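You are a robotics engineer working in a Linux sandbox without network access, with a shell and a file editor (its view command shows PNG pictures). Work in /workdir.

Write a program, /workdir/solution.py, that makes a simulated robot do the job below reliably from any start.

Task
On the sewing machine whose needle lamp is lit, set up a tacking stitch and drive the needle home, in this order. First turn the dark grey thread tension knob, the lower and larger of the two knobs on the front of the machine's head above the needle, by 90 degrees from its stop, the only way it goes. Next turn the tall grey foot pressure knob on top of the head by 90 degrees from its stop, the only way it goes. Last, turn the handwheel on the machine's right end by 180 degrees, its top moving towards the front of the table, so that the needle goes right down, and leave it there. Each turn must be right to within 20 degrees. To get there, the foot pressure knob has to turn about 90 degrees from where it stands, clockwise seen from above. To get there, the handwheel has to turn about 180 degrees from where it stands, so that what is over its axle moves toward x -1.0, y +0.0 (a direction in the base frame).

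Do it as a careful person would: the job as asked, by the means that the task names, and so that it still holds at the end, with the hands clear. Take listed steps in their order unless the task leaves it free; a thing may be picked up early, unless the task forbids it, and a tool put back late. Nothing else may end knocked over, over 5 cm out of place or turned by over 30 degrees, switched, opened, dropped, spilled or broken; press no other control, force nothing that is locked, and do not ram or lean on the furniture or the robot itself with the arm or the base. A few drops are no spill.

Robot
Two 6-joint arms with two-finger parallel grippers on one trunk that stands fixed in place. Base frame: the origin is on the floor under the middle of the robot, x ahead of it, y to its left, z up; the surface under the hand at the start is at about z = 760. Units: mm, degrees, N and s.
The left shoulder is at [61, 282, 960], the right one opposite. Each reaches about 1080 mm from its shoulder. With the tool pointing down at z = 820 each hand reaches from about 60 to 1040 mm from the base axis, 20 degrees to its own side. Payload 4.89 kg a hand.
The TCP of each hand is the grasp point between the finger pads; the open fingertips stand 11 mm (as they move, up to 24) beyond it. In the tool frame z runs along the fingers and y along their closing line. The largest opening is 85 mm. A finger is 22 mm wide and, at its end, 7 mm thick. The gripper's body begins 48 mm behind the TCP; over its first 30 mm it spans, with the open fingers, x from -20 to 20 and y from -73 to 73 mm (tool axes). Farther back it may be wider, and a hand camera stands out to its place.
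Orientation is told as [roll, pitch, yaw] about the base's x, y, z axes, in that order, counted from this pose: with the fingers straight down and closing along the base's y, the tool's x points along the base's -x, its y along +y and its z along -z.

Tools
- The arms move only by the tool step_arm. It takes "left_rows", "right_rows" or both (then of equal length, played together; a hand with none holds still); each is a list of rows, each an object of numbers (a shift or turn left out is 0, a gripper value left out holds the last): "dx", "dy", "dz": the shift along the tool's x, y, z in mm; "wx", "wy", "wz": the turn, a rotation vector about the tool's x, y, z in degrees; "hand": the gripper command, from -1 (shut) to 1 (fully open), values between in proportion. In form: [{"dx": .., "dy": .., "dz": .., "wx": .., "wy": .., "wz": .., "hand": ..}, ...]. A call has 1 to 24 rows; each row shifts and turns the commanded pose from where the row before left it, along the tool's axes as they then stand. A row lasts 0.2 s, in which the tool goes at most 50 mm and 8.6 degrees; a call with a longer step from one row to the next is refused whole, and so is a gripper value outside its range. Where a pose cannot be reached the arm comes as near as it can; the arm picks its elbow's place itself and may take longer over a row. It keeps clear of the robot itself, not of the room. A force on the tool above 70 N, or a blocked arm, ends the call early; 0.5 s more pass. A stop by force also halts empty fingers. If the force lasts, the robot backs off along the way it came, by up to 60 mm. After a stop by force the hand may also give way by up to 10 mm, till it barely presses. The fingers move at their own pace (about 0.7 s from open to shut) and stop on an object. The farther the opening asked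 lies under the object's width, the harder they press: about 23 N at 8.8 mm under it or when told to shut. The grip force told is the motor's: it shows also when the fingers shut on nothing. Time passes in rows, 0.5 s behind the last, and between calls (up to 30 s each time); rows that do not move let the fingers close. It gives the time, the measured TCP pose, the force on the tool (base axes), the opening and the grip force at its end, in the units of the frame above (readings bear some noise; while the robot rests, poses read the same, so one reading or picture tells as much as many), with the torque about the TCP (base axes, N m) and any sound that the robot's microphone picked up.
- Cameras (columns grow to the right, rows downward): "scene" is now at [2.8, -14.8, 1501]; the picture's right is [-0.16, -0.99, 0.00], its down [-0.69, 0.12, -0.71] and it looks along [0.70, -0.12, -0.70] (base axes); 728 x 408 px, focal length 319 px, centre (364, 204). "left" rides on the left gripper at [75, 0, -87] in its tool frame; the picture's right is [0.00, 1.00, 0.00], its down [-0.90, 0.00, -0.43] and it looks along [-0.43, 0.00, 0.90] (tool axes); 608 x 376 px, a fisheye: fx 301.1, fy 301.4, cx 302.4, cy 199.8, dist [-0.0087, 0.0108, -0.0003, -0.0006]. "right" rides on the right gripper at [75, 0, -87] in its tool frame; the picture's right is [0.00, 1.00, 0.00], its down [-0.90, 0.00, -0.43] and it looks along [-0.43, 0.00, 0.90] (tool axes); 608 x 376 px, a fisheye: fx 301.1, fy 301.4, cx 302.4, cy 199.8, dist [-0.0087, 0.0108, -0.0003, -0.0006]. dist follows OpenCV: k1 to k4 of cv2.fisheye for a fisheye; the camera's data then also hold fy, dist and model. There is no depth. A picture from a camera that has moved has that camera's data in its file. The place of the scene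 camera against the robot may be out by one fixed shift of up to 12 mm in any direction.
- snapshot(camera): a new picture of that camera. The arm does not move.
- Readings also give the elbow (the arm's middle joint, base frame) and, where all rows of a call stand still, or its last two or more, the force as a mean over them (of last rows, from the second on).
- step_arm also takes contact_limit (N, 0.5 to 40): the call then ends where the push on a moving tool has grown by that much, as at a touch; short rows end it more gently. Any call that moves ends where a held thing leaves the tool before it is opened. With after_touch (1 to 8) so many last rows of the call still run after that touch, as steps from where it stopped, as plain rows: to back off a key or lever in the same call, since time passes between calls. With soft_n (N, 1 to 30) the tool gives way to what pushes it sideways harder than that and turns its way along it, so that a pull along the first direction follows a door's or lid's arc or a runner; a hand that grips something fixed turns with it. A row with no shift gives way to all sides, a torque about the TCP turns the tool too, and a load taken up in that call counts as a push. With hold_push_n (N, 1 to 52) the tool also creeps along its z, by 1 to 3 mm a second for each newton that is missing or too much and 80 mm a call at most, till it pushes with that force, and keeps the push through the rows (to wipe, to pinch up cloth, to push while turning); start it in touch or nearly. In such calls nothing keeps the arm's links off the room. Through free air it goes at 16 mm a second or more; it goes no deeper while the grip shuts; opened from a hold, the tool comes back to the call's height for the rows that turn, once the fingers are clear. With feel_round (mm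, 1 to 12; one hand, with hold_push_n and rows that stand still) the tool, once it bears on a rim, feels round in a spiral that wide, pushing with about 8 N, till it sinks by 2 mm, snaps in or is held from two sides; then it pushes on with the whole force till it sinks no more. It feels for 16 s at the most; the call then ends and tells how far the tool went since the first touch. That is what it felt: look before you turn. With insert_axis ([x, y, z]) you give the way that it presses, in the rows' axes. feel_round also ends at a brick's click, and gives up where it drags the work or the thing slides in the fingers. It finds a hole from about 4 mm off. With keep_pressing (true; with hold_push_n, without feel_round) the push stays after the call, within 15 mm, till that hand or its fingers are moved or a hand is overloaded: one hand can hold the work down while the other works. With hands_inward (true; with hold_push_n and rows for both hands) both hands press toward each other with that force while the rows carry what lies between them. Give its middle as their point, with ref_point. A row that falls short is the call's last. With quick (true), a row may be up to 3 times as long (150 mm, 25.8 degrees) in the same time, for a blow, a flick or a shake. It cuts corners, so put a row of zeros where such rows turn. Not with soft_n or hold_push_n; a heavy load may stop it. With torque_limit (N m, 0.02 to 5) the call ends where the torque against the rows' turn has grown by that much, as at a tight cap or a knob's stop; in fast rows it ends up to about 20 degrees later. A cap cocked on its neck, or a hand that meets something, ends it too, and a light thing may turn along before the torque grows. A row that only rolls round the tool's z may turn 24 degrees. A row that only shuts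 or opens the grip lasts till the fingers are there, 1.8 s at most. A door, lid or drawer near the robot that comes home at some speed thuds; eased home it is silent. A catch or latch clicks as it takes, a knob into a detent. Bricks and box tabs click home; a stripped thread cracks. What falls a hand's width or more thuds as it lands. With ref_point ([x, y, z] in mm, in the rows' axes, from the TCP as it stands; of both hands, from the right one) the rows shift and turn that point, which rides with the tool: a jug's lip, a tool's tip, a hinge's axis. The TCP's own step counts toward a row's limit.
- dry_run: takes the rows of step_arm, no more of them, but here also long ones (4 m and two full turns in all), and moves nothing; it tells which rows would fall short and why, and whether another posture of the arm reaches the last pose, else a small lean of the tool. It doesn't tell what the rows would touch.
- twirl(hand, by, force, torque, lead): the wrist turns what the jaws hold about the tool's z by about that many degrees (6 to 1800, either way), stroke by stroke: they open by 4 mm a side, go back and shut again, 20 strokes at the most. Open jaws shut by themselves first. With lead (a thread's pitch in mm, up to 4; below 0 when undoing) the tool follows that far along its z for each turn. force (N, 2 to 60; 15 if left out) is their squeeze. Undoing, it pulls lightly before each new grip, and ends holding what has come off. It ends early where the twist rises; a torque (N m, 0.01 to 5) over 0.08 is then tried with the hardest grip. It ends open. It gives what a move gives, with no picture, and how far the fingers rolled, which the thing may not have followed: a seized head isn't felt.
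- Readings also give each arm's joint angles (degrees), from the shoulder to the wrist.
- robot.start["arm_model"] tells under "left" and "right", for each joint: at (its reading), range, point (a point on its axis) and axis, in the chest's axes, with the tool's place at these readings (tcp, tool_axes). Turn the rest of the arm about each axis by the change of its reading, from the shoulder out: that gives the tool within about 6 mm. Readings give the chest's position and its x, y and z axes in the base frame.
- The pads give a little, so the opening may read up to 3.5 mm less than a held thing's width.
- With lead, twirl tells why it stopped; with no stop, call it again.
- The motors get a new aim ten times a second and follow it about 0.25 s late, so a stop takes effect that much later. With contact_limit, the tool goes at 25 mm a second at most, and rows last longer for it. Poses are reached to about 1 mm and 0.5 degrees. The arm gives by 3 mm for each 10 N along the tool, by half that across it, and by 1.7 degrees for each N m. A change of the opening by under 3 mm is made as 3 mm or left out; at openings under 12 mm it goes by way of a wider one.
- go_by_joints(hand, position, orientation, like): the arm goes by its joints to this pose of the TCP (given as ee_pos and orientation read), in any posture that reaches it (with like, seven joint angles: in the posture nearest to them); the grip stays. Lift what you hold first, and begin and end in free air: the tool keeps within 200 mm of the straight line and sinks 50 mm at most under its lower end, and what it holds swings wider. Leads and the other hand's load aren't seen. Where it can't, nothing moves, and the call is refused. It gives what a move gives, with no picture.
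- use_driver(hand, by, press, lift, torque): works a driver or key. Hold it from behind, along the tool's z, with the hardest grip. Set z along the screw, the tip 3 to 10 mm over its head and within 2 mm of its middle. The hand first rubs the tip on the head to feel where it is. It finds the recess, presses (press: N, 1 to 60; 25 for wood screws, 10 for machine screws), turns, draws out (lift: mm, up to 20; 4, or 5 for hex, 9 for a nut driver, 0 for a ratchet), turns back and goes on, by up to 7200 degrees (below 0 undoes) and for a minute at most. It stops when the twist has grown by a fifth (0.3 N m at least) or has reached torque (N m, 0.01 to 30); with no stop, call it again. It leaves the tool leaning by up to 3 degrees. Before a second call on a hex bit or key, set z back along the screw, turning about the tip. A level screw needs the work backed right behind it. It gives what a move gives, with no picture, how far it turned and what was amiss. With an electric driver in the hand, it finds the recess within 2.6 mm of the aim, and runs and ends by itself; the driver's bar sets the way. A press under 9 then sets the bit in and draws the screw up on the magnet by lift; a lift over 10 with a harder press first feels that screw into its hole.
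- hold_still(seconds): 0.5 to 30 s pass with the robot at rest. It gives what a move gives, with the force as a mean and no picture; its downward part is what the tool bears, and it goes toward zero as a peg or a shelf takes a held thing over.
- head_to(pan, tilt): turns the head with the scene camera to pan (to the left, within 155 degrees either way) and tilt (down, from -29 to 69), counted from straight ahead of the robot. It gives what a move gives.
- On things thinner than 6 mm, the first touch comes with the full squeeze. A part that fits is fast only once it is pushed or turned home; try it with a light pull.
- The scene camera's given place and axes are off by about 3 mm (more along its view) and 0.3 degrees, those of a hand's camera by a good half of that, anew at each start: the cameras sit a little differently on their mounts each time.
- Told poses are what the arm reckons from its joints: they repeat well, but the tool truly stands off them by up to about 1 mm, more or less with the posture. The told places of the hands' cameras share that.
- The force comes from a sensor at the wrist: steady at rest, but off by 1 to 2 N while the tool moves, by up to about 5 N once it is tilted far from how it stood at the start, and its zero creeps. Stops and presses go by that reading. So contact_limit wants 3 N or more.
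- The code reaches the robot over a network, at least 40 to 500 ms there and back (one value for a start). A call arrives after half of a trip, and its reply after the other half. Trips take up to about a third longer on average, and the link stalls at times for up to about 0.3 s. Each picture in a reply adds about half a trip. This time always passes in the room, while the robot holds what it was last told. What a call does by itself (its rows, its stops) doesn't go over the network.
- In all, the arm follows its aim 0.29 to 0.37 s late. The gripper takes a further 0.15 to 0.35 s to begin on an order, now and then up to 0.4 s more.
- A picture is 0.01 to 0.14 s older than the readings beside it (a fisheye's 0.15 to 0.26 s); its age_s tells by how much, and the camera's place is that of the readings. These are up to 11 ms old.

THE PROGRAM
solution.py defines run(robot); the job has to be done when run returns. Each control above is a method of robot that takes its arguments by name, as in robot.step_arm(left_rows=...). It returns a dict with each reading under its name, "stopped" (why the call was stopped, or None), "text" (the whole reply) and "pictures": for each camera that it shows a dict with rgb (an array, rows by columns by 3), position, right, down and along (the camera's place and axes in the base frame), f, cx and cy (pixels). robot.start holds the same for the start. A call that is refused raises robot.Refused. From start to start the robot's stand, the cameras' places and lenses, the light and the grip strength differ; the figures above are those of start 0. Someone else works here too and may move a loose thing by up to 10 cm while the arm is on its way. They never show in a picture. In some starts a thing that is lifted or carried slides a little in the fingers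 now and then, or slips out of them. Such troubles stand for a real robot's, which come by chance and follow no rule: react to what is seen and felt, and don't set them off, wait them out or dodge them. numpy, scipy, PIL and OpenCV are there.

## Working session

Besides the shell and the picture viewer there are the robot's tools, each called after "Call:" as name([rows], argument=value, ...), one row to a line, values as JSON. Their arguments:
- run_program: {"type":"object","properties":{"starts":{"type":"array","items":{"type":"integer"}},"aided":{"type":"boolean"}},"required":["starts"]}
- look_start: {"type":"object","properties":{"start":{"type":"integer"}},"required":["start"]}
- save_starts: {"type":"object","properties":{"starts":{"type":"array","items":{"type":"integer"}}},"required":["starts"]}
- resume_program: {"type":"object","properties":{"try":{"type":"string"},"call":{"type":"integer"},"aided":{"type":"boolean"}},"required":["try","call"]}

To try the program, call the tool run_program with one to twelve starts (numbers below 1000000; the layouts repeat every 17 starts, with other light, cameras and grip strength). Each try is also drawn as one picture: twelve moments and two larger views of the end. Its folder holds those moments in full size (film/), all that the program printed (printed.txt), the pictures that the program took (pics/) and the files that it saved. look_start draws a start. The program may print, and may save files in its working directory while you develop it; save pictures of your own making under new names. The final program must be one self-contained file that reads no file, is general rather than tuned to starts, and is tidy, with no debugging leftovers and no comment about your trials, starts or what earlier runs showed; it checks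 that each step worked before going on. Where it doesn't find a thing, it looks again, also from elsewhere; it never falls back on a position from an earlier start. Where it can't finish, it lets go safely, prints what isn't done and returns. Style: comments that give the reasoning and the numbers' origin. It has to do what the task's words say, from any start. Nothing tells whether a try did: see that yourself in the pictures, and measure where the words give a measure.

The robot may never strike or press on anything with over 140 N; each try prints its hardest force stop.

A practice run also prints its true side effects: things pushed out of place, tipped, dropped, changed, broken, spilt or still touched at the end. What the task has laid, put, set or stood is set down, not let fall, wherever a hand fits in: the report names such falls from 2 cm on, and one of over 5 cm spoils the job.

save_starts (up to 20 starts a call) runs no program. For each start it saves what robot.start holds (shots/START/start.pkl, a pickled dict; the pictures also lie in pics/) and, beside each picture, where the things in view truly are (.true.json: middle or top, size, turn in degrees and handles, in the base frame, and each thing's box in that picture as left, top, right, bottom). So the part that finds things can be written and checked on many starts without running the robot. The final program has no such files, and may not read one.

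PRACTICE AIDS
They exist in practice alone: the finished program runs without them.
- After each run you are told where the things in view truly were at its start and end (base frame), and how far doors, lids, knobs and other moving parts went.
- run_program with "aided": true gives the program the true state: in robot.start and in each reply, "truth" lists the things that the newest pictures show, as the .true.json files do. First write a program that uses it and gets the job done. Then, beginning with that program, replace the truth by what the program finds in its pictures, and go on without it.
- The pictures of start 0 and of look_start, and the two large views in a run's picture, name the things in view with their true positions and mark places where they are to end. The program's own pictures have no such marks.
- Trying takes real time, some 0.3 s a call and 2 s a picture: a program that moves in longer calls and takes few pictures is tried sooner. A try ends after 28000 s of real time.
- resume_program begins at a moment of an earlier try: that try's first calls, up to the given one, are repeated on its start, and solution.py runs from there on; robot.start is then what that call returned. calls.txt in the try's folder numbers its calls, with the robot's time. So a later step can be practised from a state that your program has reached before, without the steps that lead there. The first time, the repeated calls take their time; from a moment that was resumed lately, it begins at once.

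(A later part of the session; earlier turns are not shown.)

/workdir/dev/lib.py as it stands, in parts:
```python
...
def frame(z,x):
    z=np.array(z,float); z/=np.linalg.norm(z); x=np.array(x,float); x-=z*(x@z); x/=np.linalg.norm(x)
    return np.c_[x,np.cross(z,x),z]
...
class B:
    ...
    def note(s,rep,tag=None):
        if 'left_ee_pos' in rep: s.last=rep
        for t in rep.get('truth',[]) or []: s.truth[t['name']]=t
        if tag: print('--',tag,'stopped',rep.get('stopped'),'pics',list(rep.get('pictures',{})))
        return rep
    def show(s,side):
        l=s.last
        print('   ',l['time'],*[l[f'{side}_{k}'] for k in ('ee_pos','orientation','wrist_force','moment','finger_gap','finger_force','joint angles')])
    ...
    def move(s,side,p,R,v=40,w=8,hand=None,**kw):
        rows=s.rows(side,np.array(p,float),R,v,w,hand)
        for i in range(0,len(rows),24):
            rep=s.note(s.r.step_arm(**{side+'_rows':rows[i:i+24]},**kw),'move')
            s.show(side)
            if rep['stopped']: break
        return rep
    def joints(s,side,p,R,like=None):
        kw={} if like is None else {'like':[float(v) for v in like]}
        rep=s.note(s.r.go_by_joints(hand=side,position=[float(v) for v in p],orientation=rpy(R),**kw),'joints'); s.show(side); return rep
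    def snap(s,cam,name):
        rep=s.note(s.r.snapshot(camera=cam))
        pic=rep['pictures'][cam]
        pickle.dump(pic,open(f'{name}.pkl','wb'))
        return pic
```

View /tmp/a.png

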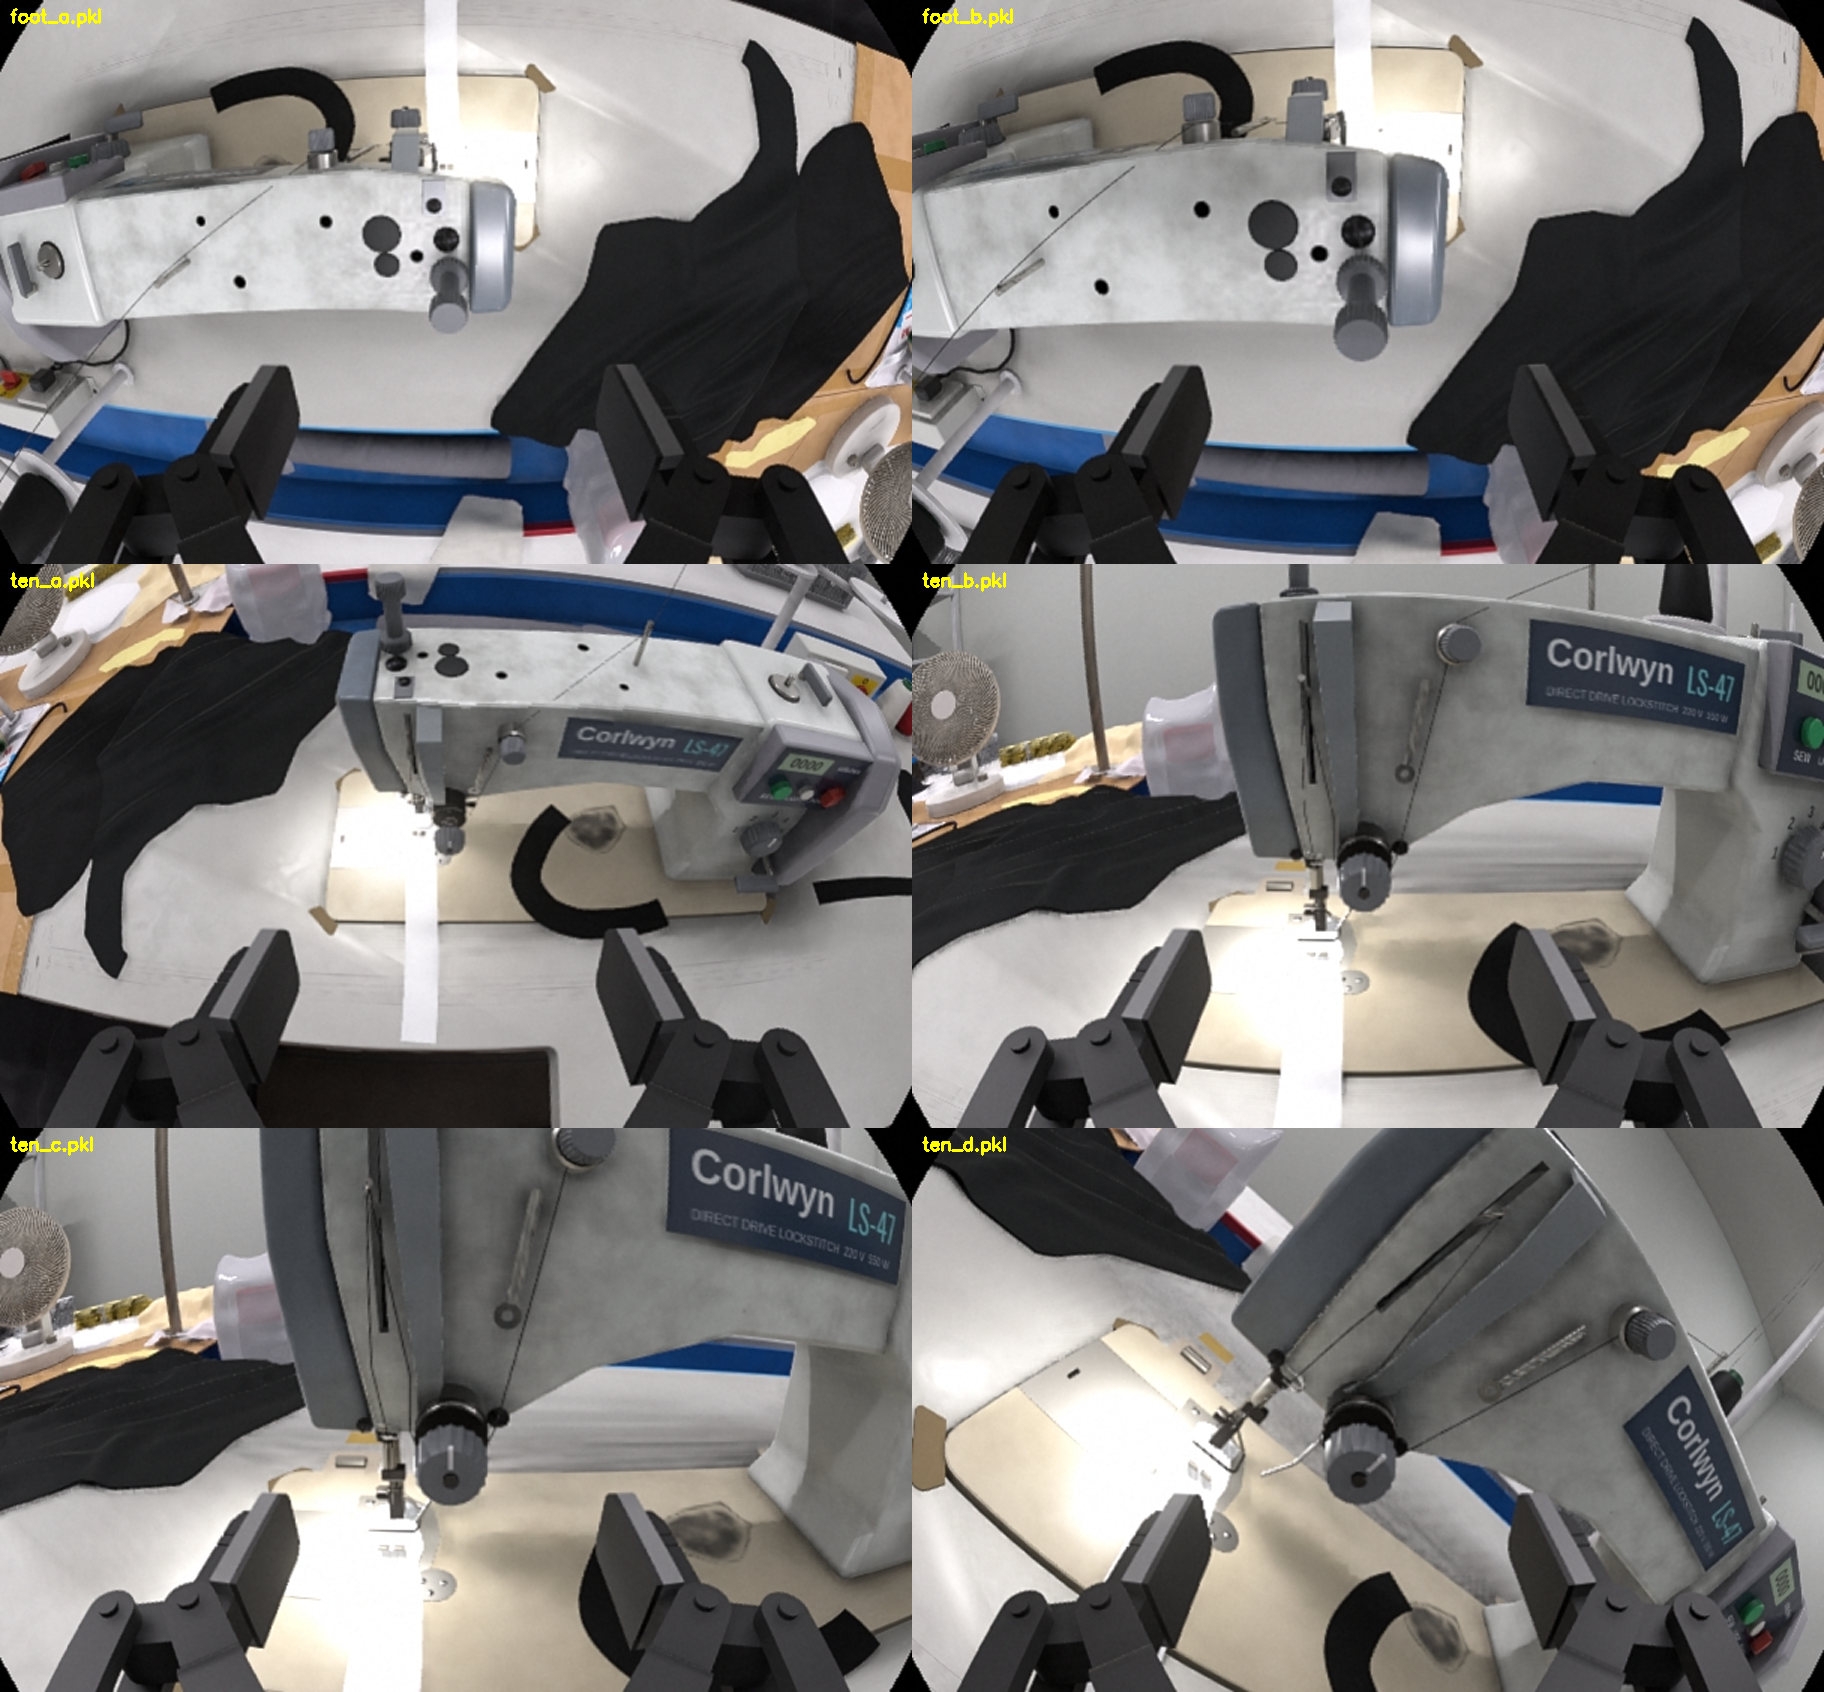

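View /tmp/b.png

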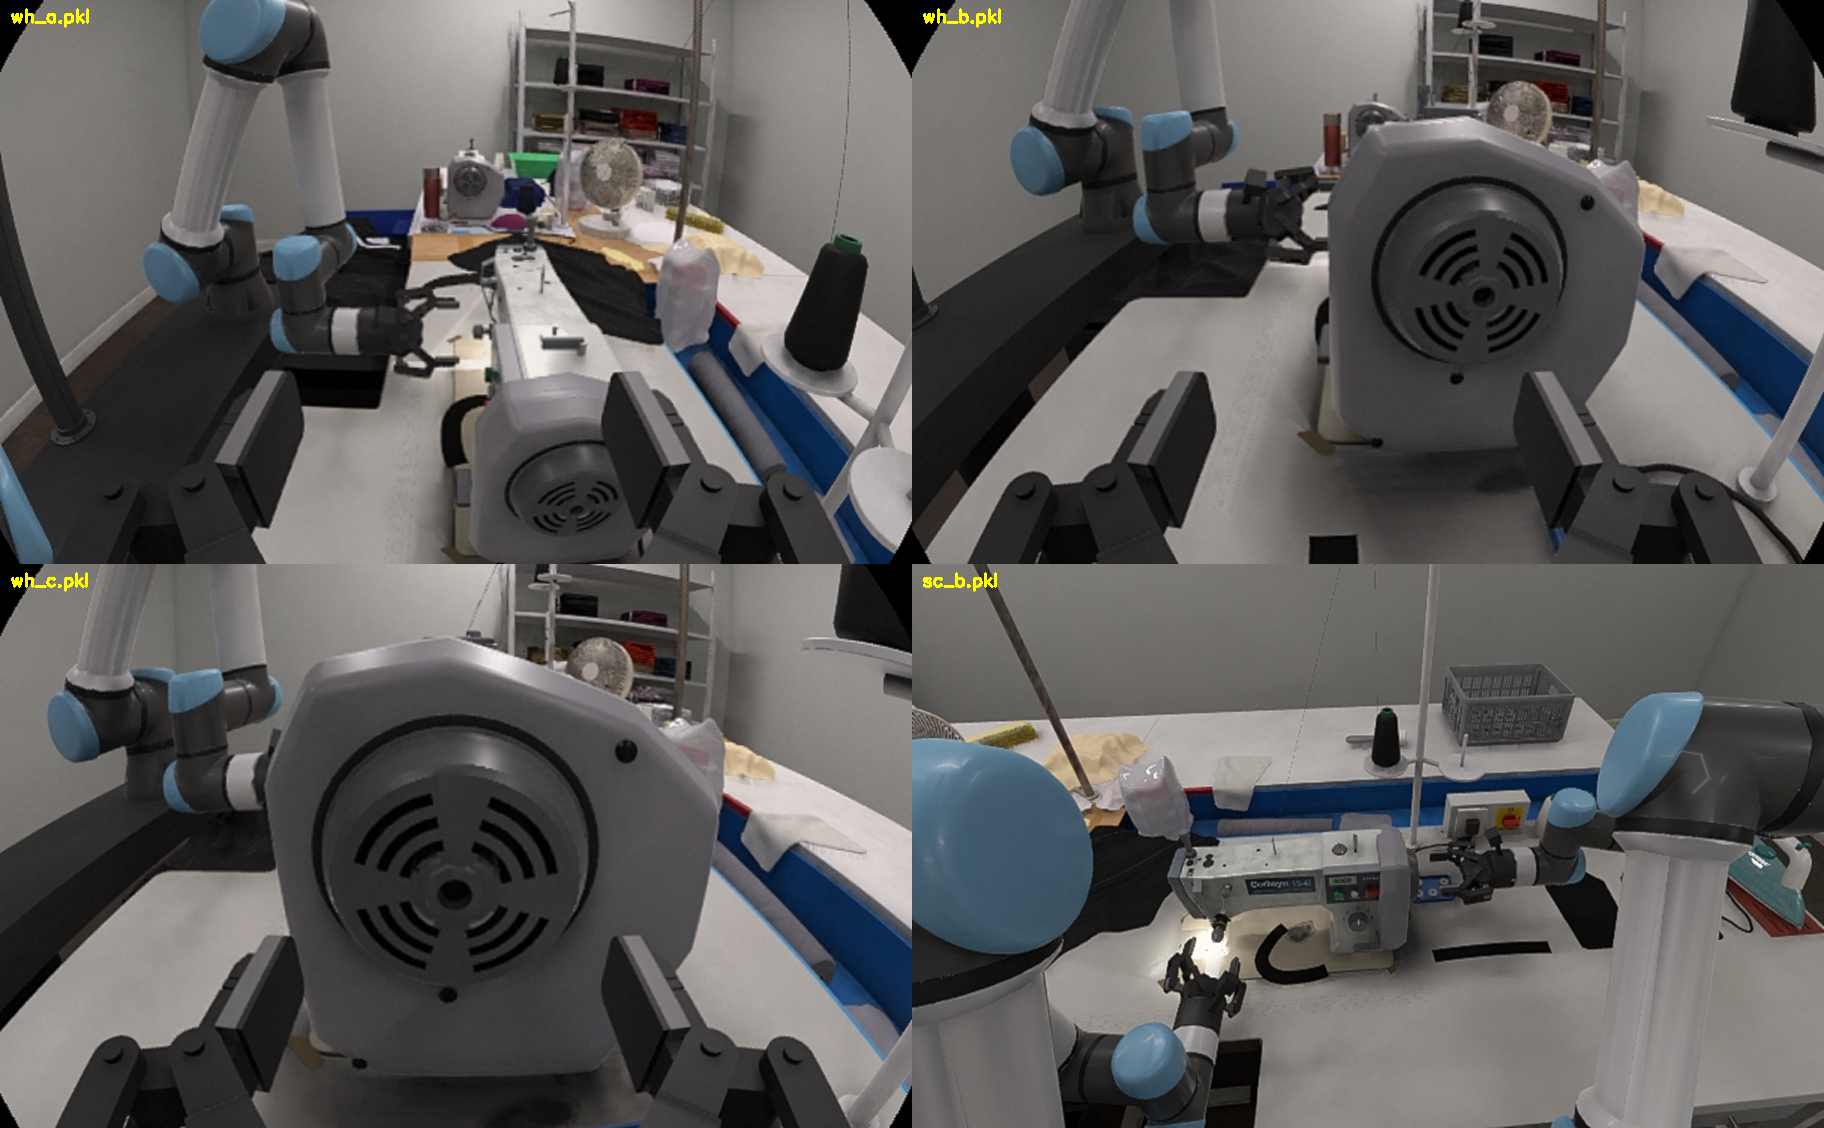

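```bash
cd /workdir; cat > dev/vis.py <<'E'
import pickle,cv2,numpy as np
np.set_printoptions(suppress=True, precision=1, linewidth=160)
def load(f): return pickle.load(open(f,'rb'))
def project(pic,P):
    d=np.asarray(P,float)-pic['position']
    x,y,z=d@pic['right'],d@pic['down'],d@pic['along']
    if pic.get('model')=='fisheye':
        r=np.hypot(x,y)+1e-9; t=np.arctan2(r,z); k=pic['dist']
        s=t*(1+k[0]*t**2+k[1]*t**4+k[2]*t**6+k[3]*t**8)/r
    else: s=1/np.maximum(z,1e-6)
    return np.stack([pic['cx']+pic['f']*x*s,pic['cy']+pic.get('fy',pic['f'])*y*s],-1)
def ray(pic,uv):
    x=(uv[0]-pic['cx'])/pic['f']; y=(uv[1]-pic['cy'])/pic.get('fy',pic['f'])
    if pic.get('model')=='fisheye':
        x,y=cv2.fisheye.undistortPoints(np.array([[[x,y]]],float),np.eye(3),np.array(pic['dist'],float))[0,0]
    d=x*pic['right']+y*pic['down']+pic['along']; return d/np.linalg.norm(d)
def rect(pic,c,u,v,hu,hv,res,grid=10,gain=1):
    a=np.arange(-hu,hu+1e-6,res); b=np.arange(-hv,hv+1e-6,res)
    P=np.array(c,float)+a[None,:,None]*np.array(u,float)+b[:,None,None]*np.array(v,float)
    m=project(pic,P).astype(np.float32)
    im=cv2.remap(pic['rgb'],m[...,0],m[...,1],cv2.INTER_CUBIC)[:,:,::-1].copy()
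    im=np.clip(im*float(gain),0,255).astype(np.uint8)
    if grid:
        for g in np.arange(-(hu//grid)*grid,hu+1,grid):
            for h in np.arange(-(hv//grid)*grid,hv+1,grid):
                cv2.circle(im,(int(round((g+hu)/res)),int(round((h+hv)/res))),2 if (g or h) else 3,(0,255,255) if (g and h) else (0,0,255),-1)
    return im
E
cat > t3.py <<'E'
import sys; sys.path.insert(0,'dev')
from vis import *
d='runs/002_start1/'
r1=np.hstack([rect(load(d+n+'.pkl'),[548,253,845],[0,-1,0],[0,0,-1],25,25,0.125,5,1.5) for n in ('ten_b','ten_c','ten_d','ten_e')])
r2=np.hstack([rect(load(d+n+'.pkl'),[615,y,910],[1,0,0],[0,0,-1],50,50,0.25,10,1.8) for n,y in (('wh_a',-151),('wh_b',-151),('wh_c',-151),('wh_c',-133))])
r3=np.hstack([rect(load(d+n+'.pkl'),[636,288,z],[0,1,0],[1,0,0],25,25,0.125,5,1.3) for n,z in (('foot_a',1025),('foot_b',1025),('ten_a',1025),('foot_b',977))])
cv2.imwrite('/tmp/a.png',np.vstack([r1,r2,r3]))
E
python3 t3.py
```

```text
(no output)
```

View /tmp/a.png

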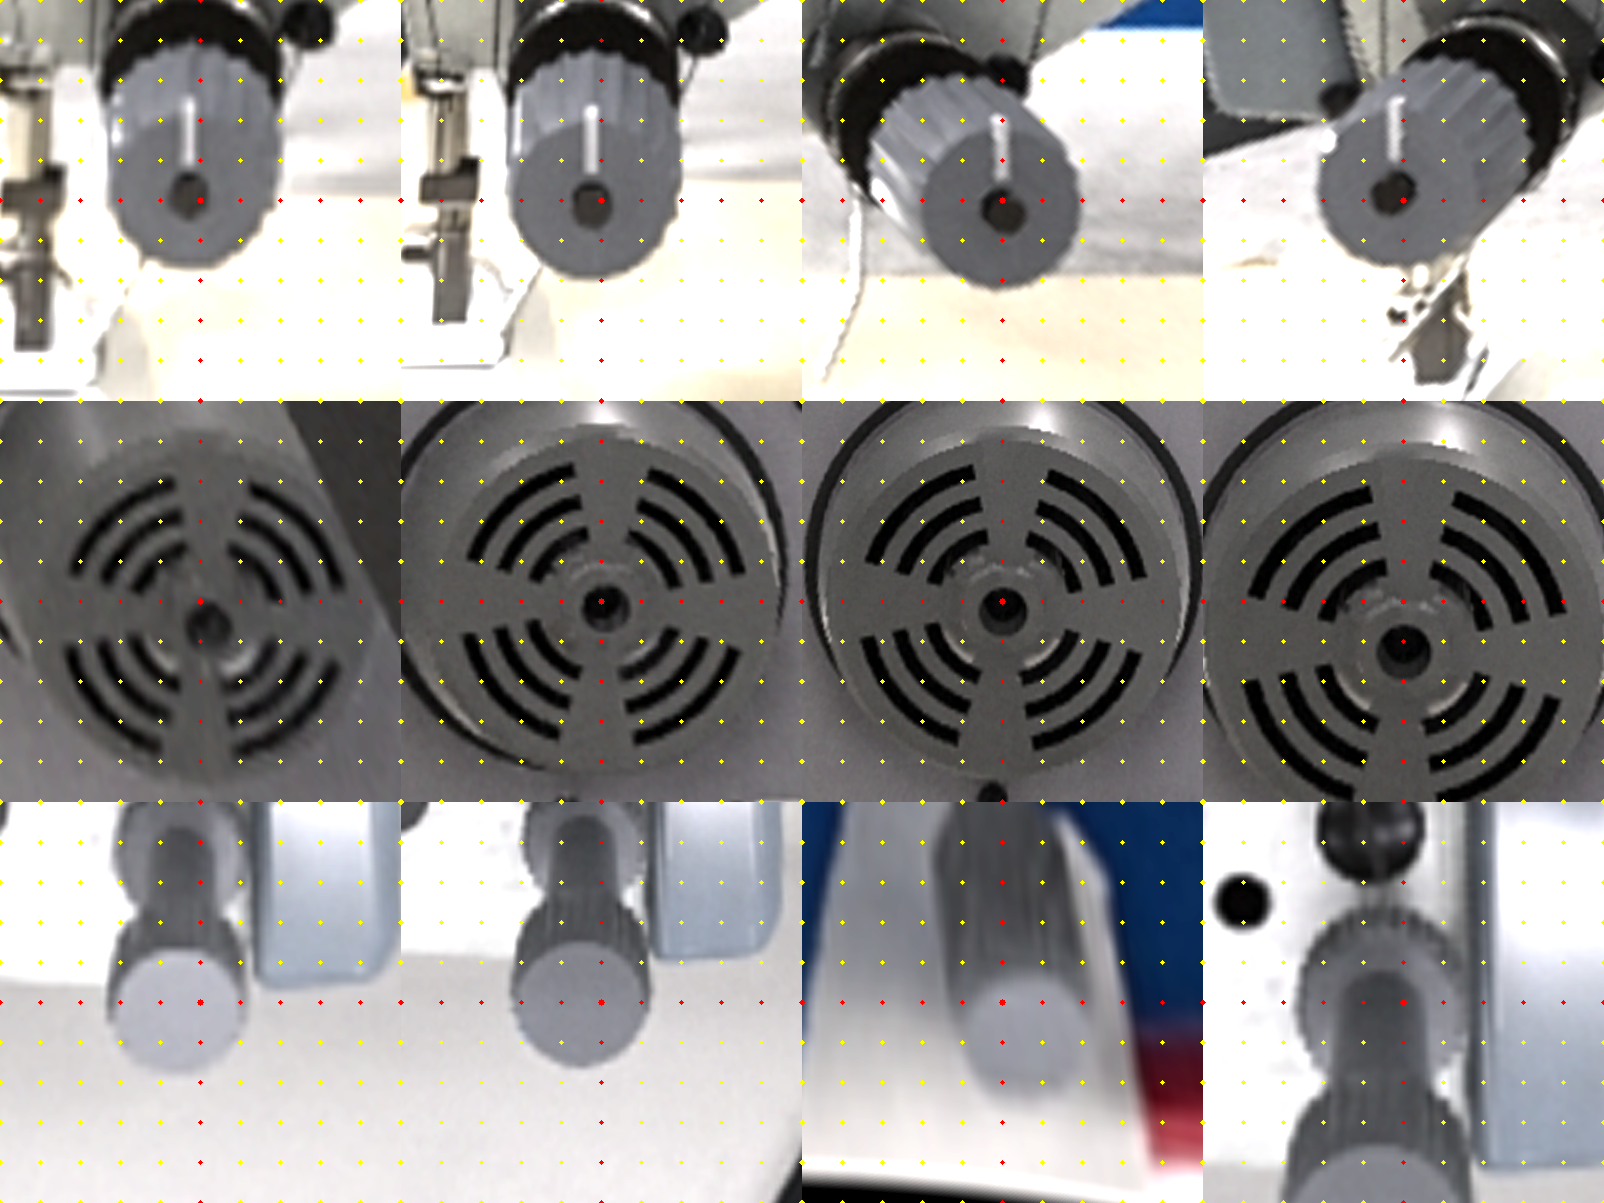

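```bash
cd /workdir; cat dev/lib.py > solution.py; cat >> solution.py <<'E'
def run(robot):
    b=B(robot)
    T=np.array(b.truth['thread tension knob']['handles'][0]); F=np.array(b.truth['foot pressure knob']['handles'][0]); W=np.array(b.truth['handwheel']['handles'][0])
    Rd=frame([0,0,-1],[-1,0,0])
    b.move('right',W+[0,-5,150],Rd); b.snap('right','top_a')
    b.move('right',W+[20,-20,110],Rd); b.snap('right','top_b')
    b.move('right',W+[-100,-100,220],Rd)
    b.joints('right',W+[-100,-150,220],frame([0,1,0],[0,0,1]),like=[-9,30,0,76,20,10,0])
    b.move('right',W+[0,-130,20],frame([0,1,0],[0,0,1]))
    for a in (0,90,0,-90):
        Rr=frame([0,1,0],[np.sin(np.radians(a)),0,np.cos(np.radians(a))])
        b.move('right',W+[0,-50,0],Rr); b.snap('right',f'wh_{a}')
    # left: side views of the knobs
    b.move('left',T+[-10,60,60],frame([0,-0.5,-1],[-1,0,0]),) if False else None
    b.move('left',T+[-20,0,190],Rd); b.snap('left','ten_top')
E
```

```text
(no output)
```

Call:
run_program(starts=[0], aided=true)

```text
start 0: the program ran to its end; ended at 24 s after 17 calls; force stops 0; side effects: none; picture: runs/003_start0/film.png
truly, at the start (base frame, mm): thread tension knob middle [656.0, 253.0, 845.0], turned to 0.0 degrees (shut 0.0, open 180.0); foot pressure knob middle [736.0, 288.0, 997.0], turned to 0.0 degrees (shut 0.0, open 180.0); handwheel middle [715.0, -142.0, 910.0], turned to 0.0 degrees (shut 0.0, open 360.0); pre-tension knob middle [661.0, 214.0, 948.0], turned to 90.0 degrees (shut 0.0, open 180.0); power switch middle [651.0, -58.0, 936.0], turned to 14.0 degrees (shut -14.0, open 14.0); needle lamp button middle [652.0, -24.0, 936.0], slid to -0.0 (shut 0.0, open 3.0); sew button middle [651.0, 5.0, 936.0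], slid to -0.0 (shut 0.0, open 3.0); bobbin winder latch middle [719.0, -31.0, 993.0], turned to 0.0 degrees (shut 0.0, open 26.0)
truly, at the end (base frame, mm): thread tension knob middle [656.0, 253.0, 845.0], turned to 0.0 degrees (shut 0.0, open 180.0); foot pressure knob middle [736.0, 288.0, 997.0], turned to 0.0 degrees (shut 0.0, open 180.0); handwheel middle [715.0, -142.0, 910.0], turned to 0.0 degrees (shut 0.0, open 360.0); pre-tension knob middle [661.0, 214.0, 948.0], turned to 90.0 degrees (shut 0.0, open 180.0); take-up lever middle [683.0, 279.0, 929.0], turned to 0.0 degrees (shut -35.0, open 55.0); power switch middle [651.0, -58.0, 936.0], turned to 14.0 degrees (shut -14.0, open 14.0); empty bobbin middle [794.0, -186.0, 768.0], turned -90.0 degrees; bobbin tray middle [810.0, -220.0, 767.0], turned -90.0 degrees; bobbin middle [827.0, -190.0, 768.0], turned -90.0 degrees; stitch length dial middle [653.0, -30.0, 858.0], turned to 0.0 degrees (shut -90.0, open 90.0); needle lamp button middle [652.0, -24.0, 936.0], slid to -0.0 (shut 0.0, open 3.0); bobbin winder latch middle [719.0, -31.0, 993.0], turned to 0.0 degrees (shut 0.0, open 26.0); reverse lever middle [631.0, -50.0, 816.0], turned to -0.0 degrees (shut 0.0, open 24.0); winder spindle middle [715.0, 0.0, 985.0], turned to 0.0 degrees (shut 0.0, open 360.0); feather trim middle [638.0, -320.0, 761.0], its own corners [[620.0, -191.0, 761.0], [620.0, -449.0, 761.0], [650.0, -451.0, 761.0], [650.0, -189.0, 761.0]], 100% lying open; sew button middle [651.0, 5.0, 936.0], slid to -0.0 (shut 0.0, open 3.0)
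truly, parts that move: thread tension knob turns from 0 (shut) to 180 (open) degrees: 0 at the start, 0 to 0 on the way, 0 at the end; foot pressure knob turns from 0 (shut) to 180 (open) degrees: 0 at the start, 0 to 0 on the way, 0 at the end; handwheel turns from 0 (shut) to 360 (open) degrees: 0 at the start, 0 to 0 on the way, 0 at the end; pre-tension knob turns from 0 (shut) to 180 (open) degrees: 90 at the start, 90 to 90 on the way, 90 at the end; power switch turns from -14 (shut) to 14 (open) degrees: 14 at the start, 14 to 14 on the way, 14 at the end; needle lamp button slides from 0 (shut) to 3 (open) mm: -0 at the start, -0 to -0 on the way, -0 at the end; sew button slides from 0 (shut) to 3 (open) mm: -0 at the start, -0 to -0 on the way, -0 at the end; bobbin winder latch turns from 0 (shut) to 26 (open) degrees: 0 at the start, 0 to 0 on the way, 0 at the end
-- move stopped None pics []
    2.9 [715.4, -149.3, 1060.3] [0.0, 0.1, 0.0] [-0.5, 0.9, 0.4] [-0.14, -0.08, 0.01] 85.1 0.0 [11.6, 28.9, 0.0, 65.3, 94.2, 90.0, 11.6]
-- move stopped None pics []
    4.2 [734.8, -163.5, 1019.9] [0.0, 0.0, 0.0] [-0.6, 0.7, 0.2] [-0.1, -0.07, 0.03] 85.1 0.0 [10.1, 31.5, 0.0, 67.3, 98.8, 90.0, 10.1]
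-- move stopped None pics []
    6.0 [614.6, -244.4, 1129.9] [0.1, -0.2, -0.1] [-0.5, 0.2, -0.2] [-0.03, -0.05, 0.01] 85.1 0.1 [4.2, 9.9, 0.0, 81.1, 91.2, 89.9, 4.3]
-- joints stopped None pics []
    8.4 [615.1, -294.4, 1129.8] [73.4, 90.0, -16.3] [1.5, 0.2, 1.7] [-0.34, -0.11, 0.19] 85.1 0.1 [-25.4, 24.7, 0.0, 82.5, 17.3, 25.7, 0.0]
-- move stopped None pics []
    10.3 [715.2, -273.8, 930.2] [132.4, 89.9, 42.3] [1.8, 0.0, 2.5] [-0.42, -0.13, 0.25] 85.1 0.2 [-20.0, 48.5, 0.0, 74.2, 32.4, 19.9, -0.3]
-- move stopped None pics []
    11.7 [715.1, -194.2, 909.3] [106.3, 90.0, 16.1] [1.7, -0.5, 2.2] [-0.39, -0.14, 0.21] 85.1 0.0 [-13.3, 49.2, 0.0, 76.3, 35.5, 13.1, -0.2]
-- move stopped None pics []
    14.9 [715.6, -194.5, 910.7] [-90.1, 0.0, -179.9] [1.8, -0.3, 2.9] [-0.49, -0.13, 0.25] 85.1 0.1 [-13.2, 49.5, 0.0, 75.8, 34.7, 13.3, 89.4]
-- move stopped None pics []
    18.2 [714.7, -194.4, 909.6] [0.1, 90.0, -90.0] [1.2, -0.1, 2.3] [-0.41, -0.15, 0.14] 85.1 0.1 [-13.2, 49.1, 0.0, 76.5, 35.9, 13.2, 0.2]
-- move stopped None pics []
    21.4 [714.3, -194.4, 909.8] [89.8, 0.2, -0.2] [2.4, 0.5, 2.4] [-0.41, -0.13, 0.32] 85.1 0.0 [-13.3, 48.9, 0.0, 76.8, 36.4, 13.1, -89.2]
-- move stopped None pics []
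    23.6 [635.1, 253.2, 1034.5] [0.0, 0.2, 0.0] [-0.5, -0.3, 0.0] [0.04, -0.09, 0.0] 85.1 0.0 [3.2, 14.2, 0.0, 89.9, 103.8, 89.9, 3.2]
```

```bash
cd /workdir; cat > t3.py <<'E'
import sys; sys.path.insert(0,'dev')
from vis import *
d='runs/003_start0/'
r1=np.hstack([rect(load(d+n+'.pkl'),[715,-150,910],[1,0,0],[0,-1,0],60,35,0.15,5,1.5) for n in ('top_a','top_b')])
r2=np.hstack([rect(load(d+n+'.pkl'),[715,y,910],[1,0,0],[0,0,-1],53,53,0.2,10,1.8) for n,y in (('wh_0',-154),('wh_90',-154),('wh_-90',-154))])
r3=np.hstack([cv2.resize(load(d+'top_b.pkl')['rgb'][50:250,150:450,::-1],None,fx=2.6,fy=2.6,interpolation=cv2.INTER_CUBIC),cv2.resize(load(d+'ten_top.pkl')['rgb'][50:250,150:450,::-1],None,fx=2.6,fy=2.6,interpolation=cv2.INTER_CUBIC)])
W=max(r.shape[1] for r in (r1,r2,r3))
cv2.imwrite('/tmp/a.png',np.vstack([np.pad(r,((0,0),(0,W-r.shape[1]),(0,0))) for r in (r1,r2,r3)]))
E
python3 t3.py
```

```text
(no output)
```

View /tmp/a.png

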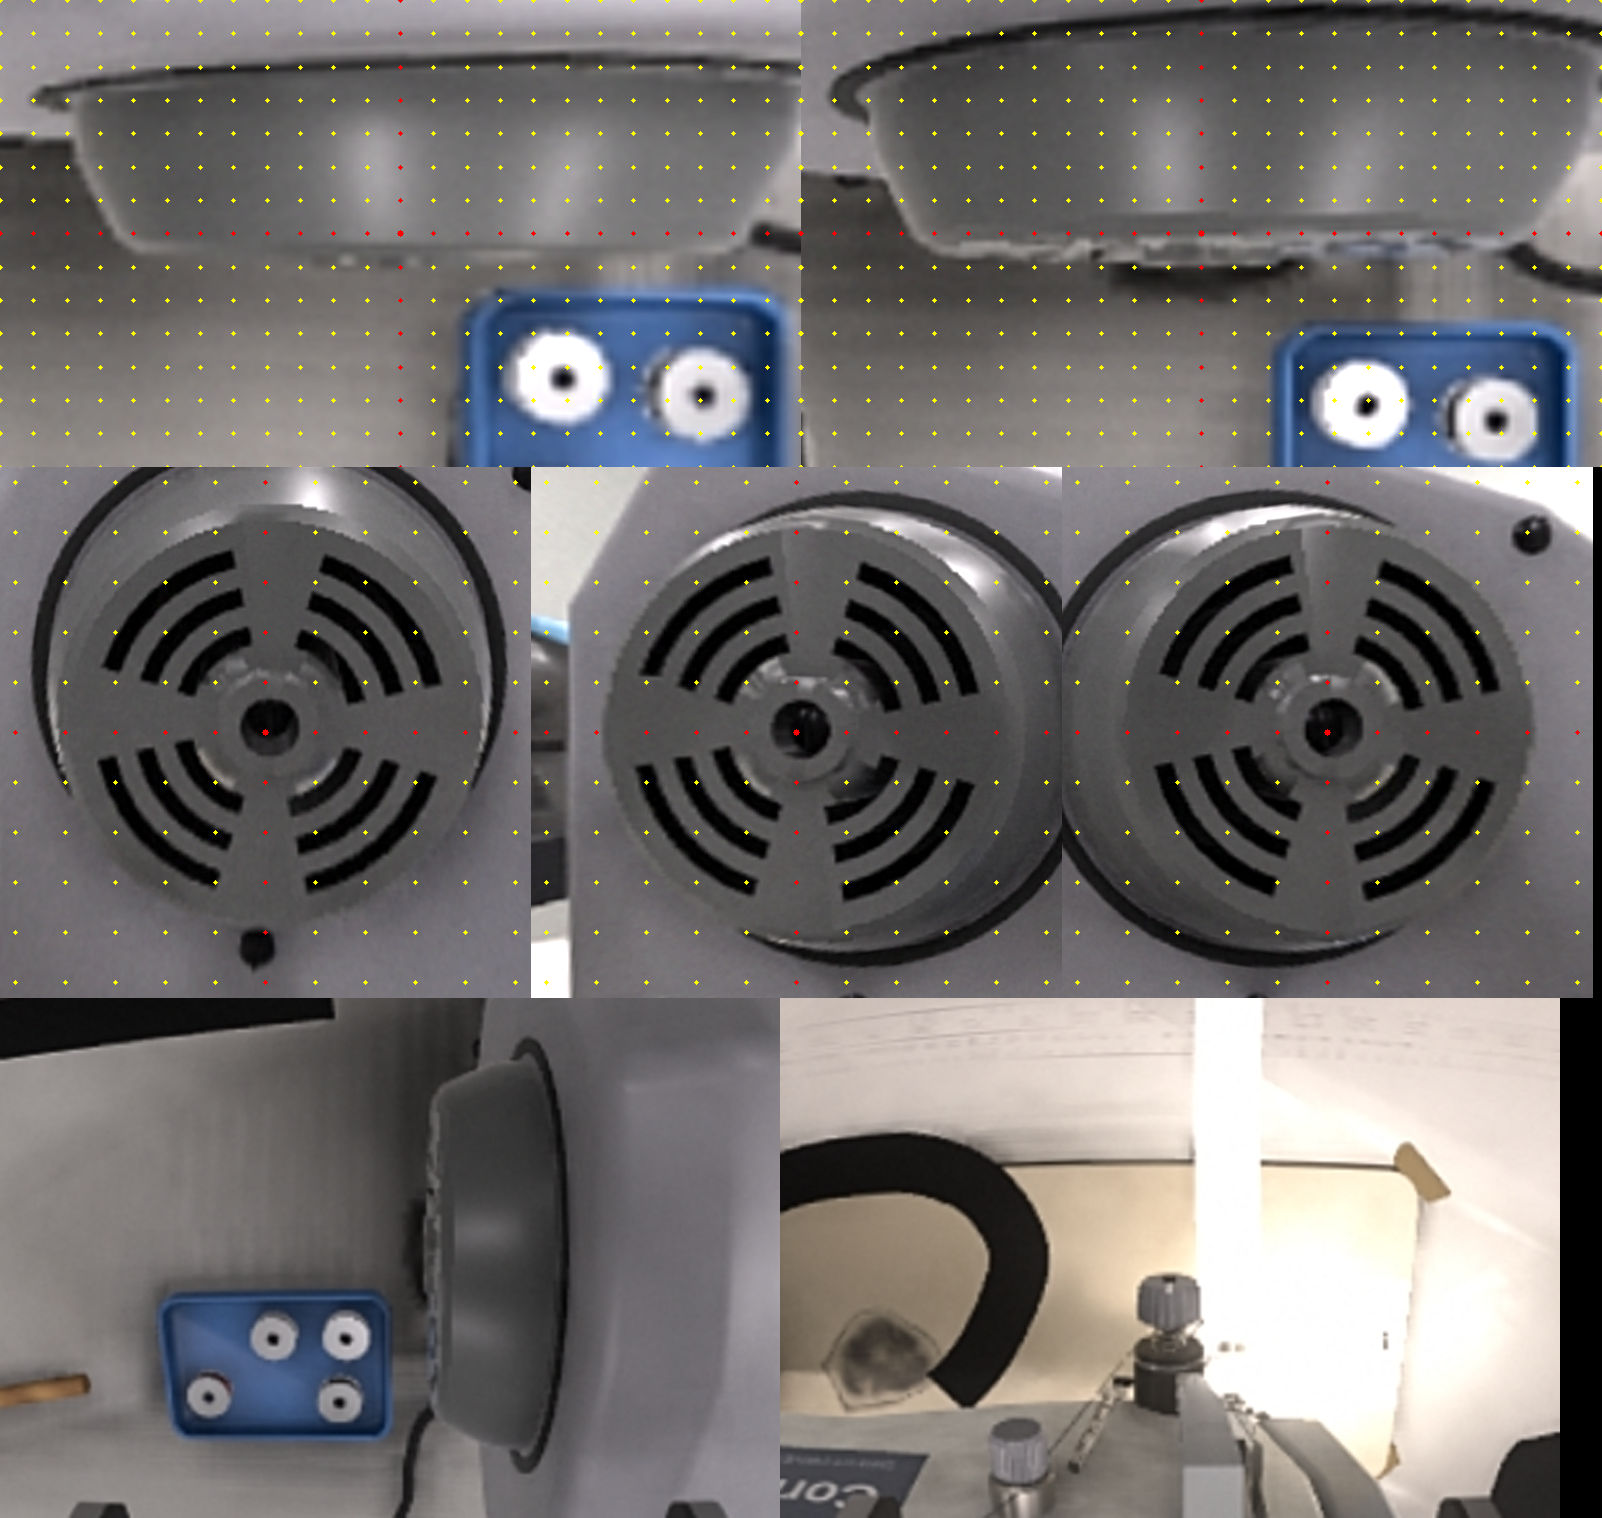

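```bash
cd /workdir; cat dev/lib.py > solution.py; cat >> solution.py <<'E'
def g(mm): return mm/42.5-1
def run(robot):
    b=B(robot)
    T=np.array(b.truth['thread tension knob']['pivot'])+[-12,0,0]; F=np.array(b.truth['foot pressure knob']['pivot'])+[0,0,16]; W=np.array(b.truth['handwheel']['pivot'])+[0,-14,0]
    def step(side,rows,tag,**kw):
        rep=b.note(robot.step_arm(**{side+'_rows':rows},**kw),tag); b.show(side)
        extra=[l for l in rep['text'].split('\n') if not l.startswith(('left_','right_','chest','head','time'))]
        print('      ',extra); return rep
    def now(cam,name,tag):
        b.snap(cam,tag); print('   NOW',name,b.truth[name]['now'])
    Rd=frame([0,0,-1],[-1,0,0])
    b.joints('left',T+[-150,0,200],frame([1,0,-0.8],[0,0,1]),like=[5,10,0,130,100,-95,0])
    b.move('left',T+[-90,0,20],frame([1,0,0],[0,0,1]))
    Ra=frame([1,0,0],[0,1,1])
    b.move('left',T+[-40,0,0],Ra,hand=g(40)); now('left','thread tension knob','t0')
    b.move('left',T+[-11,0,0],Ra,v=5,contact_limit=8)
    step('left',[{'hand':-1}],'shut')
    step('left',[{}]*3,'still')
    now('left','thread tension knob','t1')
    for k in range(3):
        step('left',[{'wz':5}]*6,'turn',torque_limit=1.0); now('left','thread tension knob',f't2{k}')
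    step('left',[{'hand':g(40)}],'open')
    step('left',[{'dz':-15}]*2,'back'); now('left','thread tension knob','t3')
    b.move('left',T+[-90,0,20],frame([1,0,0],[0,0,1]))
    b.move('left',T+[-150,0,200],frame([1,0,-0.8],[0,0,1]))
    b.joints('left',F+[-200,0,150],Rd,like=[0,-10,0,100,85,90,0])
    Ra=frame([0,0,-1],[-1,-1,0])
    b.move('left',F+[0,0,60],Ra); now('left','foot pressure knob','f0')
    b.move('left',F+[0,0,7],Ra,v=5,contact_limit=8)
    step('left',[{'hand':-1}],'shut')
    step('left',[{}]*3,'still')
    for k in range(3):
        step('left',[{'wz':5}]*6,'turn',torque_limit=1.0); now('left','foot pressure knob',f'f2{k}')
    step('left',[{'hand':g(40)}],'open')
    step('left',[{'dz':-15}]*4,'back'); now('left','foot pressure knob','f3')
    b.move('left',F+[-200,0,150],Rd)
    b.joints('right',W+[-100,-150,220],frame([0,1,0],[0,0,1]),like=[-9,30,0,76,20,10,0])
    Rw=frame([0,1,0],[0,0,1])
    b.move('right',W+[0,-130,20],Rw,hand=-1)
    for r in (0,25,40,45,48,51,54,57,60):
        b.move('right',W+[r,-36,0],Rw)
        print('PROBE',r)
        b.move('right',W+[r,4,0],Rw,v=2,contact_limit=4)
        b.move('right',W+[r,-36,0],Rw)
    now('right','handwheel','w0')
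E
```

```text
(no output)
```

Call:
run_program(starts=[0], aided=true)

```text
start 0: the program ran to its end; ended at 99 s after 65 calls; force stops 0; side effects: none; picture: runs/004_start0/film.png
truly, at the start (base frame, mm): thread tension knob middle [656.0, 253.0, 845.0], turned to 0.0 degrees (shut 0.0, open 180.0); foot pressure knob middle [736.0, 288.0, 997.0], turned to 0.0 degrees (shut 0.0, open 180.0); handwheel middle [715.0, -142.0, 910.0], turned to 0.0 degrees (shut 0.0, open 360.0); pre-tension knob middle [661.0, 214.0, 948.0], turned to 90.0 degrees (shut 0.0, open 180.0); power switch middle [651.0, -58.0, 936.0], turned to 14.0 degrees (shut -14.0, open 14.0); needle lamp button middle [652.0, -24.0, 936.0], slid to -0.0 (shut 0.0, open 3.0); sew button middle [651.0, 5.0, 936.0], slid to -0.0 (shut 0.0, open 3.0); bobbin winder latch middle [719.0, -31.0, 993.0], turned to 0.0 degrees (shut 0.0, open 26.0)
truly, at the end (base frame, mm): thread tension knob middle [656.0, 253.0, 845.0], turned to 90.2 degrees (shut 0.0, open 180.0); foot pressure knob middle [736.0, 288.0, 997.0], turned to 89.9 degrees (shut 0.0, open 180.0); handwheel middle [715.0, -142.0, 910.0], turned to 0.0 degrees (shut 0.0, open 360.0); empty bobbin middle [794.0, -186.0, 768.0], turned -90.0 degrees; empty bobbin middle [794.0, -220.0, 768.0], turned -90.0 degrees; bobbin tray middle [810.0, -220.0, 767.0], turned -90.0 degrees; bobbin middle [824.0, -254.0, 768.0], turned -90.0 degrees; power switch middle [651.0, -58.0, 936.0], turned to 14.0 degrees (shut -14.0, open 14.0); bobbin winder latch middle [719.0, -31.0, 993.0], turned to 0.0 degrees (shut 0.0, open 26.0); sewing machine cord middle [917.0, -230.0, 769.0]; stitch length dial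 middle [653.0, -30.0, 858.0], turned to 0.0 degrees (shut -90.0, open 90.0); winder spindle middle [715.0, 0.0, 985.0], turned to 0.0 degrees (shut 0.0, open 360.0); reverse lever middle [631.0, -50.0, 816.0], turned to -0.0 degrees (shut 0.0, open 24.0); sew button middle [651.0, 5.0, 936.0], slid to -0.0 (shut 0.0, open 3.0); feather trim middle [638.0, -320.0, 761.0], its own corners [[620.0, -191.0, 761.0], [620.0, -449.0, 761.0], [650.0, -451.0, 761.0], [650.0, -189.0, 761.0]], 100% lying open; thread cone middle [940.0, -115.0, 1077.0], turned -90.0 degrees
truly, parts that move: thread tension knob turns from 0 (shut) to 180 (open) degrees: 0 at the start, 0 to 90.2 on the way, 90.2 at the end; foot pressure knob turns from 0 (shut) to 180 (open) degrees: 0 at the start, 0 to 89.9 on the way, 89.9 at the end; handwheel turns from 0 (shut) to 360 (open) degrees: 0 at the start, 0 to 0 on the way, 0 at the end; pre-tension knob turns from 0 (shut) to 180 (open) degrees: 90 at the start, 90 to 90 on the way, 90 at the end; power switch turns from -14 (shut) to 14 (open) degrees: 14 at the start, 14 to 14 on the way, 14 at the end; needle lamp button slides from 0 (shut) to 3 (open) mm: -0 at the start, -0 to -0 on the way, -0 at the end; sew button slides from 0 (shut) to 3 (open) mm: -0 at the start, -0 to -0 on the way, -0 at the end; bobbin winder latch turns from 0 (shut) to 26 (open) degrees: 0 at the start, 0 to 0 on the way, 0 at the end
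rce on the tool changed by as much as was asked; the commanded pose now lies on the row's line, as far along as the tool got pics []
    80.2 [765.9, -171.8, 909.5] [175.8, 90.0, 85.8] [2.1, -2.1, 2.1] [-0.38, -0.13, 0.29] 0.0 18.3 [-10.4, 55.6, 0.0, 63.4, 28.6, 10.4, -0.5]
-- move stopped None pics []
    81.2 [766.1, -190.3, 910.2] [176.9, 90.0, 86.7] [2.5, 0.7, 2.9] [-0.49, -0.15, 0.34] 0.0 18.6 [-11.9, 55.6, 0.0, 63.4, 28.7, 11.8, -0.3]
-- move stopped None pics []
    82.1 [769.0, -189.8, 909.5] [177.8, 90.0, 87.8] [1.5, 0.4, 2.8] [-0.47, -0.15, 0.17] 0.0 18.8 [-11.8, 56.0, 0.0, 62.6, 28.3, 11.8, -0.4]
PROBE 54
-- move stopped stopped in row 13 (right hand): the force on the tool changed by as much as was asked; the commanded pose now lies on the row's line, as far along as the tool got pics []
    85.3 [769.7, -169.1, 909.9] [175.7, 90.0, 85.6] [3.0, 0.1, 2.7] [-0.4, -0.13, 0.06] 0.0 18.8 [-10.2, 56.1, 0.0, 62.4, 28.1, 10.1, -0.5]
-- move stopped None pics []
    86.2 [767.8, -190.2, 909.8] [-178.0, 90.0, 91.9] [2.5, -0.5, 2.6] [-0.45, -0.13, 0.33] 0.0 18.5 [-11.9, 55.9, 0.0, 62.9, 28.4, 11.8, -0.4]
-- move stopped None pics []
    87.2 [772.4, -190.1, 911.0] [174.3, 90.0, 84.7] [1.3, -0.9, 1.9] [-0.34, -0.14, 0.16] 0.0 18.4 [-11.8, 56.7, 0.0, 61.1, 27.5, 12.2, -0.3]
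PROBE 57
-- move stopped stopped in row 19 (right hand): the force on the tool changed by as much as was asked; the commanded pose now lies on the row's line, as far along as the tool got pics []
    91.5 [773.4, -158.7, 910.5] [-174.0, 90.0, 95.9] [2.7, -0.2, 1.7] [-0.31, -0.14, 0.29] 0.0 18.2 [-9.3, 56.7, 0.0, 61.3, 27.4, 9.2, -0.5]
-- move stopped None pics []
    92.5 [770.9, -190.6, 910.2] [175.0, 90.0, 84.9] [1.0, 0.5, 2.1] [-0.38, -0.13, 0.13] 0.0 18.8 [-11.9, 56.3, 0.0, 62.0, 27.9, 11.8, -0.4]
-- move stopped None pics []
    93.4 [774.7, -190.5, 910.0] [-176.8, 90.0, 93.1] [1.3, -0.5, 1.9] [-0.36, -0.12, 0.18] 0.0 18.8 [-11.8, 56.8, 0.0, 61.0, 27.5, 11.8, -0.3]
PROBE 60
-- move stopped stopped in row 21 (right hand): the force on the tool changed by as much as was asked; the commanded pose now lies on the row's line, as far along as the tool got pics []
    98.3 [775.1, -154.0, 909.9] [176.4, 90.0, 86.3] [1.7, -1.6, 2.1] [-0.38, -0.14, 0.23] 0.0 18.7 [-8.9, 56.9, 0.0, 60.7, 27.3, 8.8, -0.4]
-- move stopped None pics []
    99.3 [775.0, -190.4, 910.0] [169.1, 90.0, 79.3] [1.3, 0.2, 1.8] [-0.36, -0.11, 0.17] 0.0 18.7 [-11.8, 57.0, 0.0, 60.7, 27.3, 11.9, -0.4]
   NOW handwheel 0.0
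```

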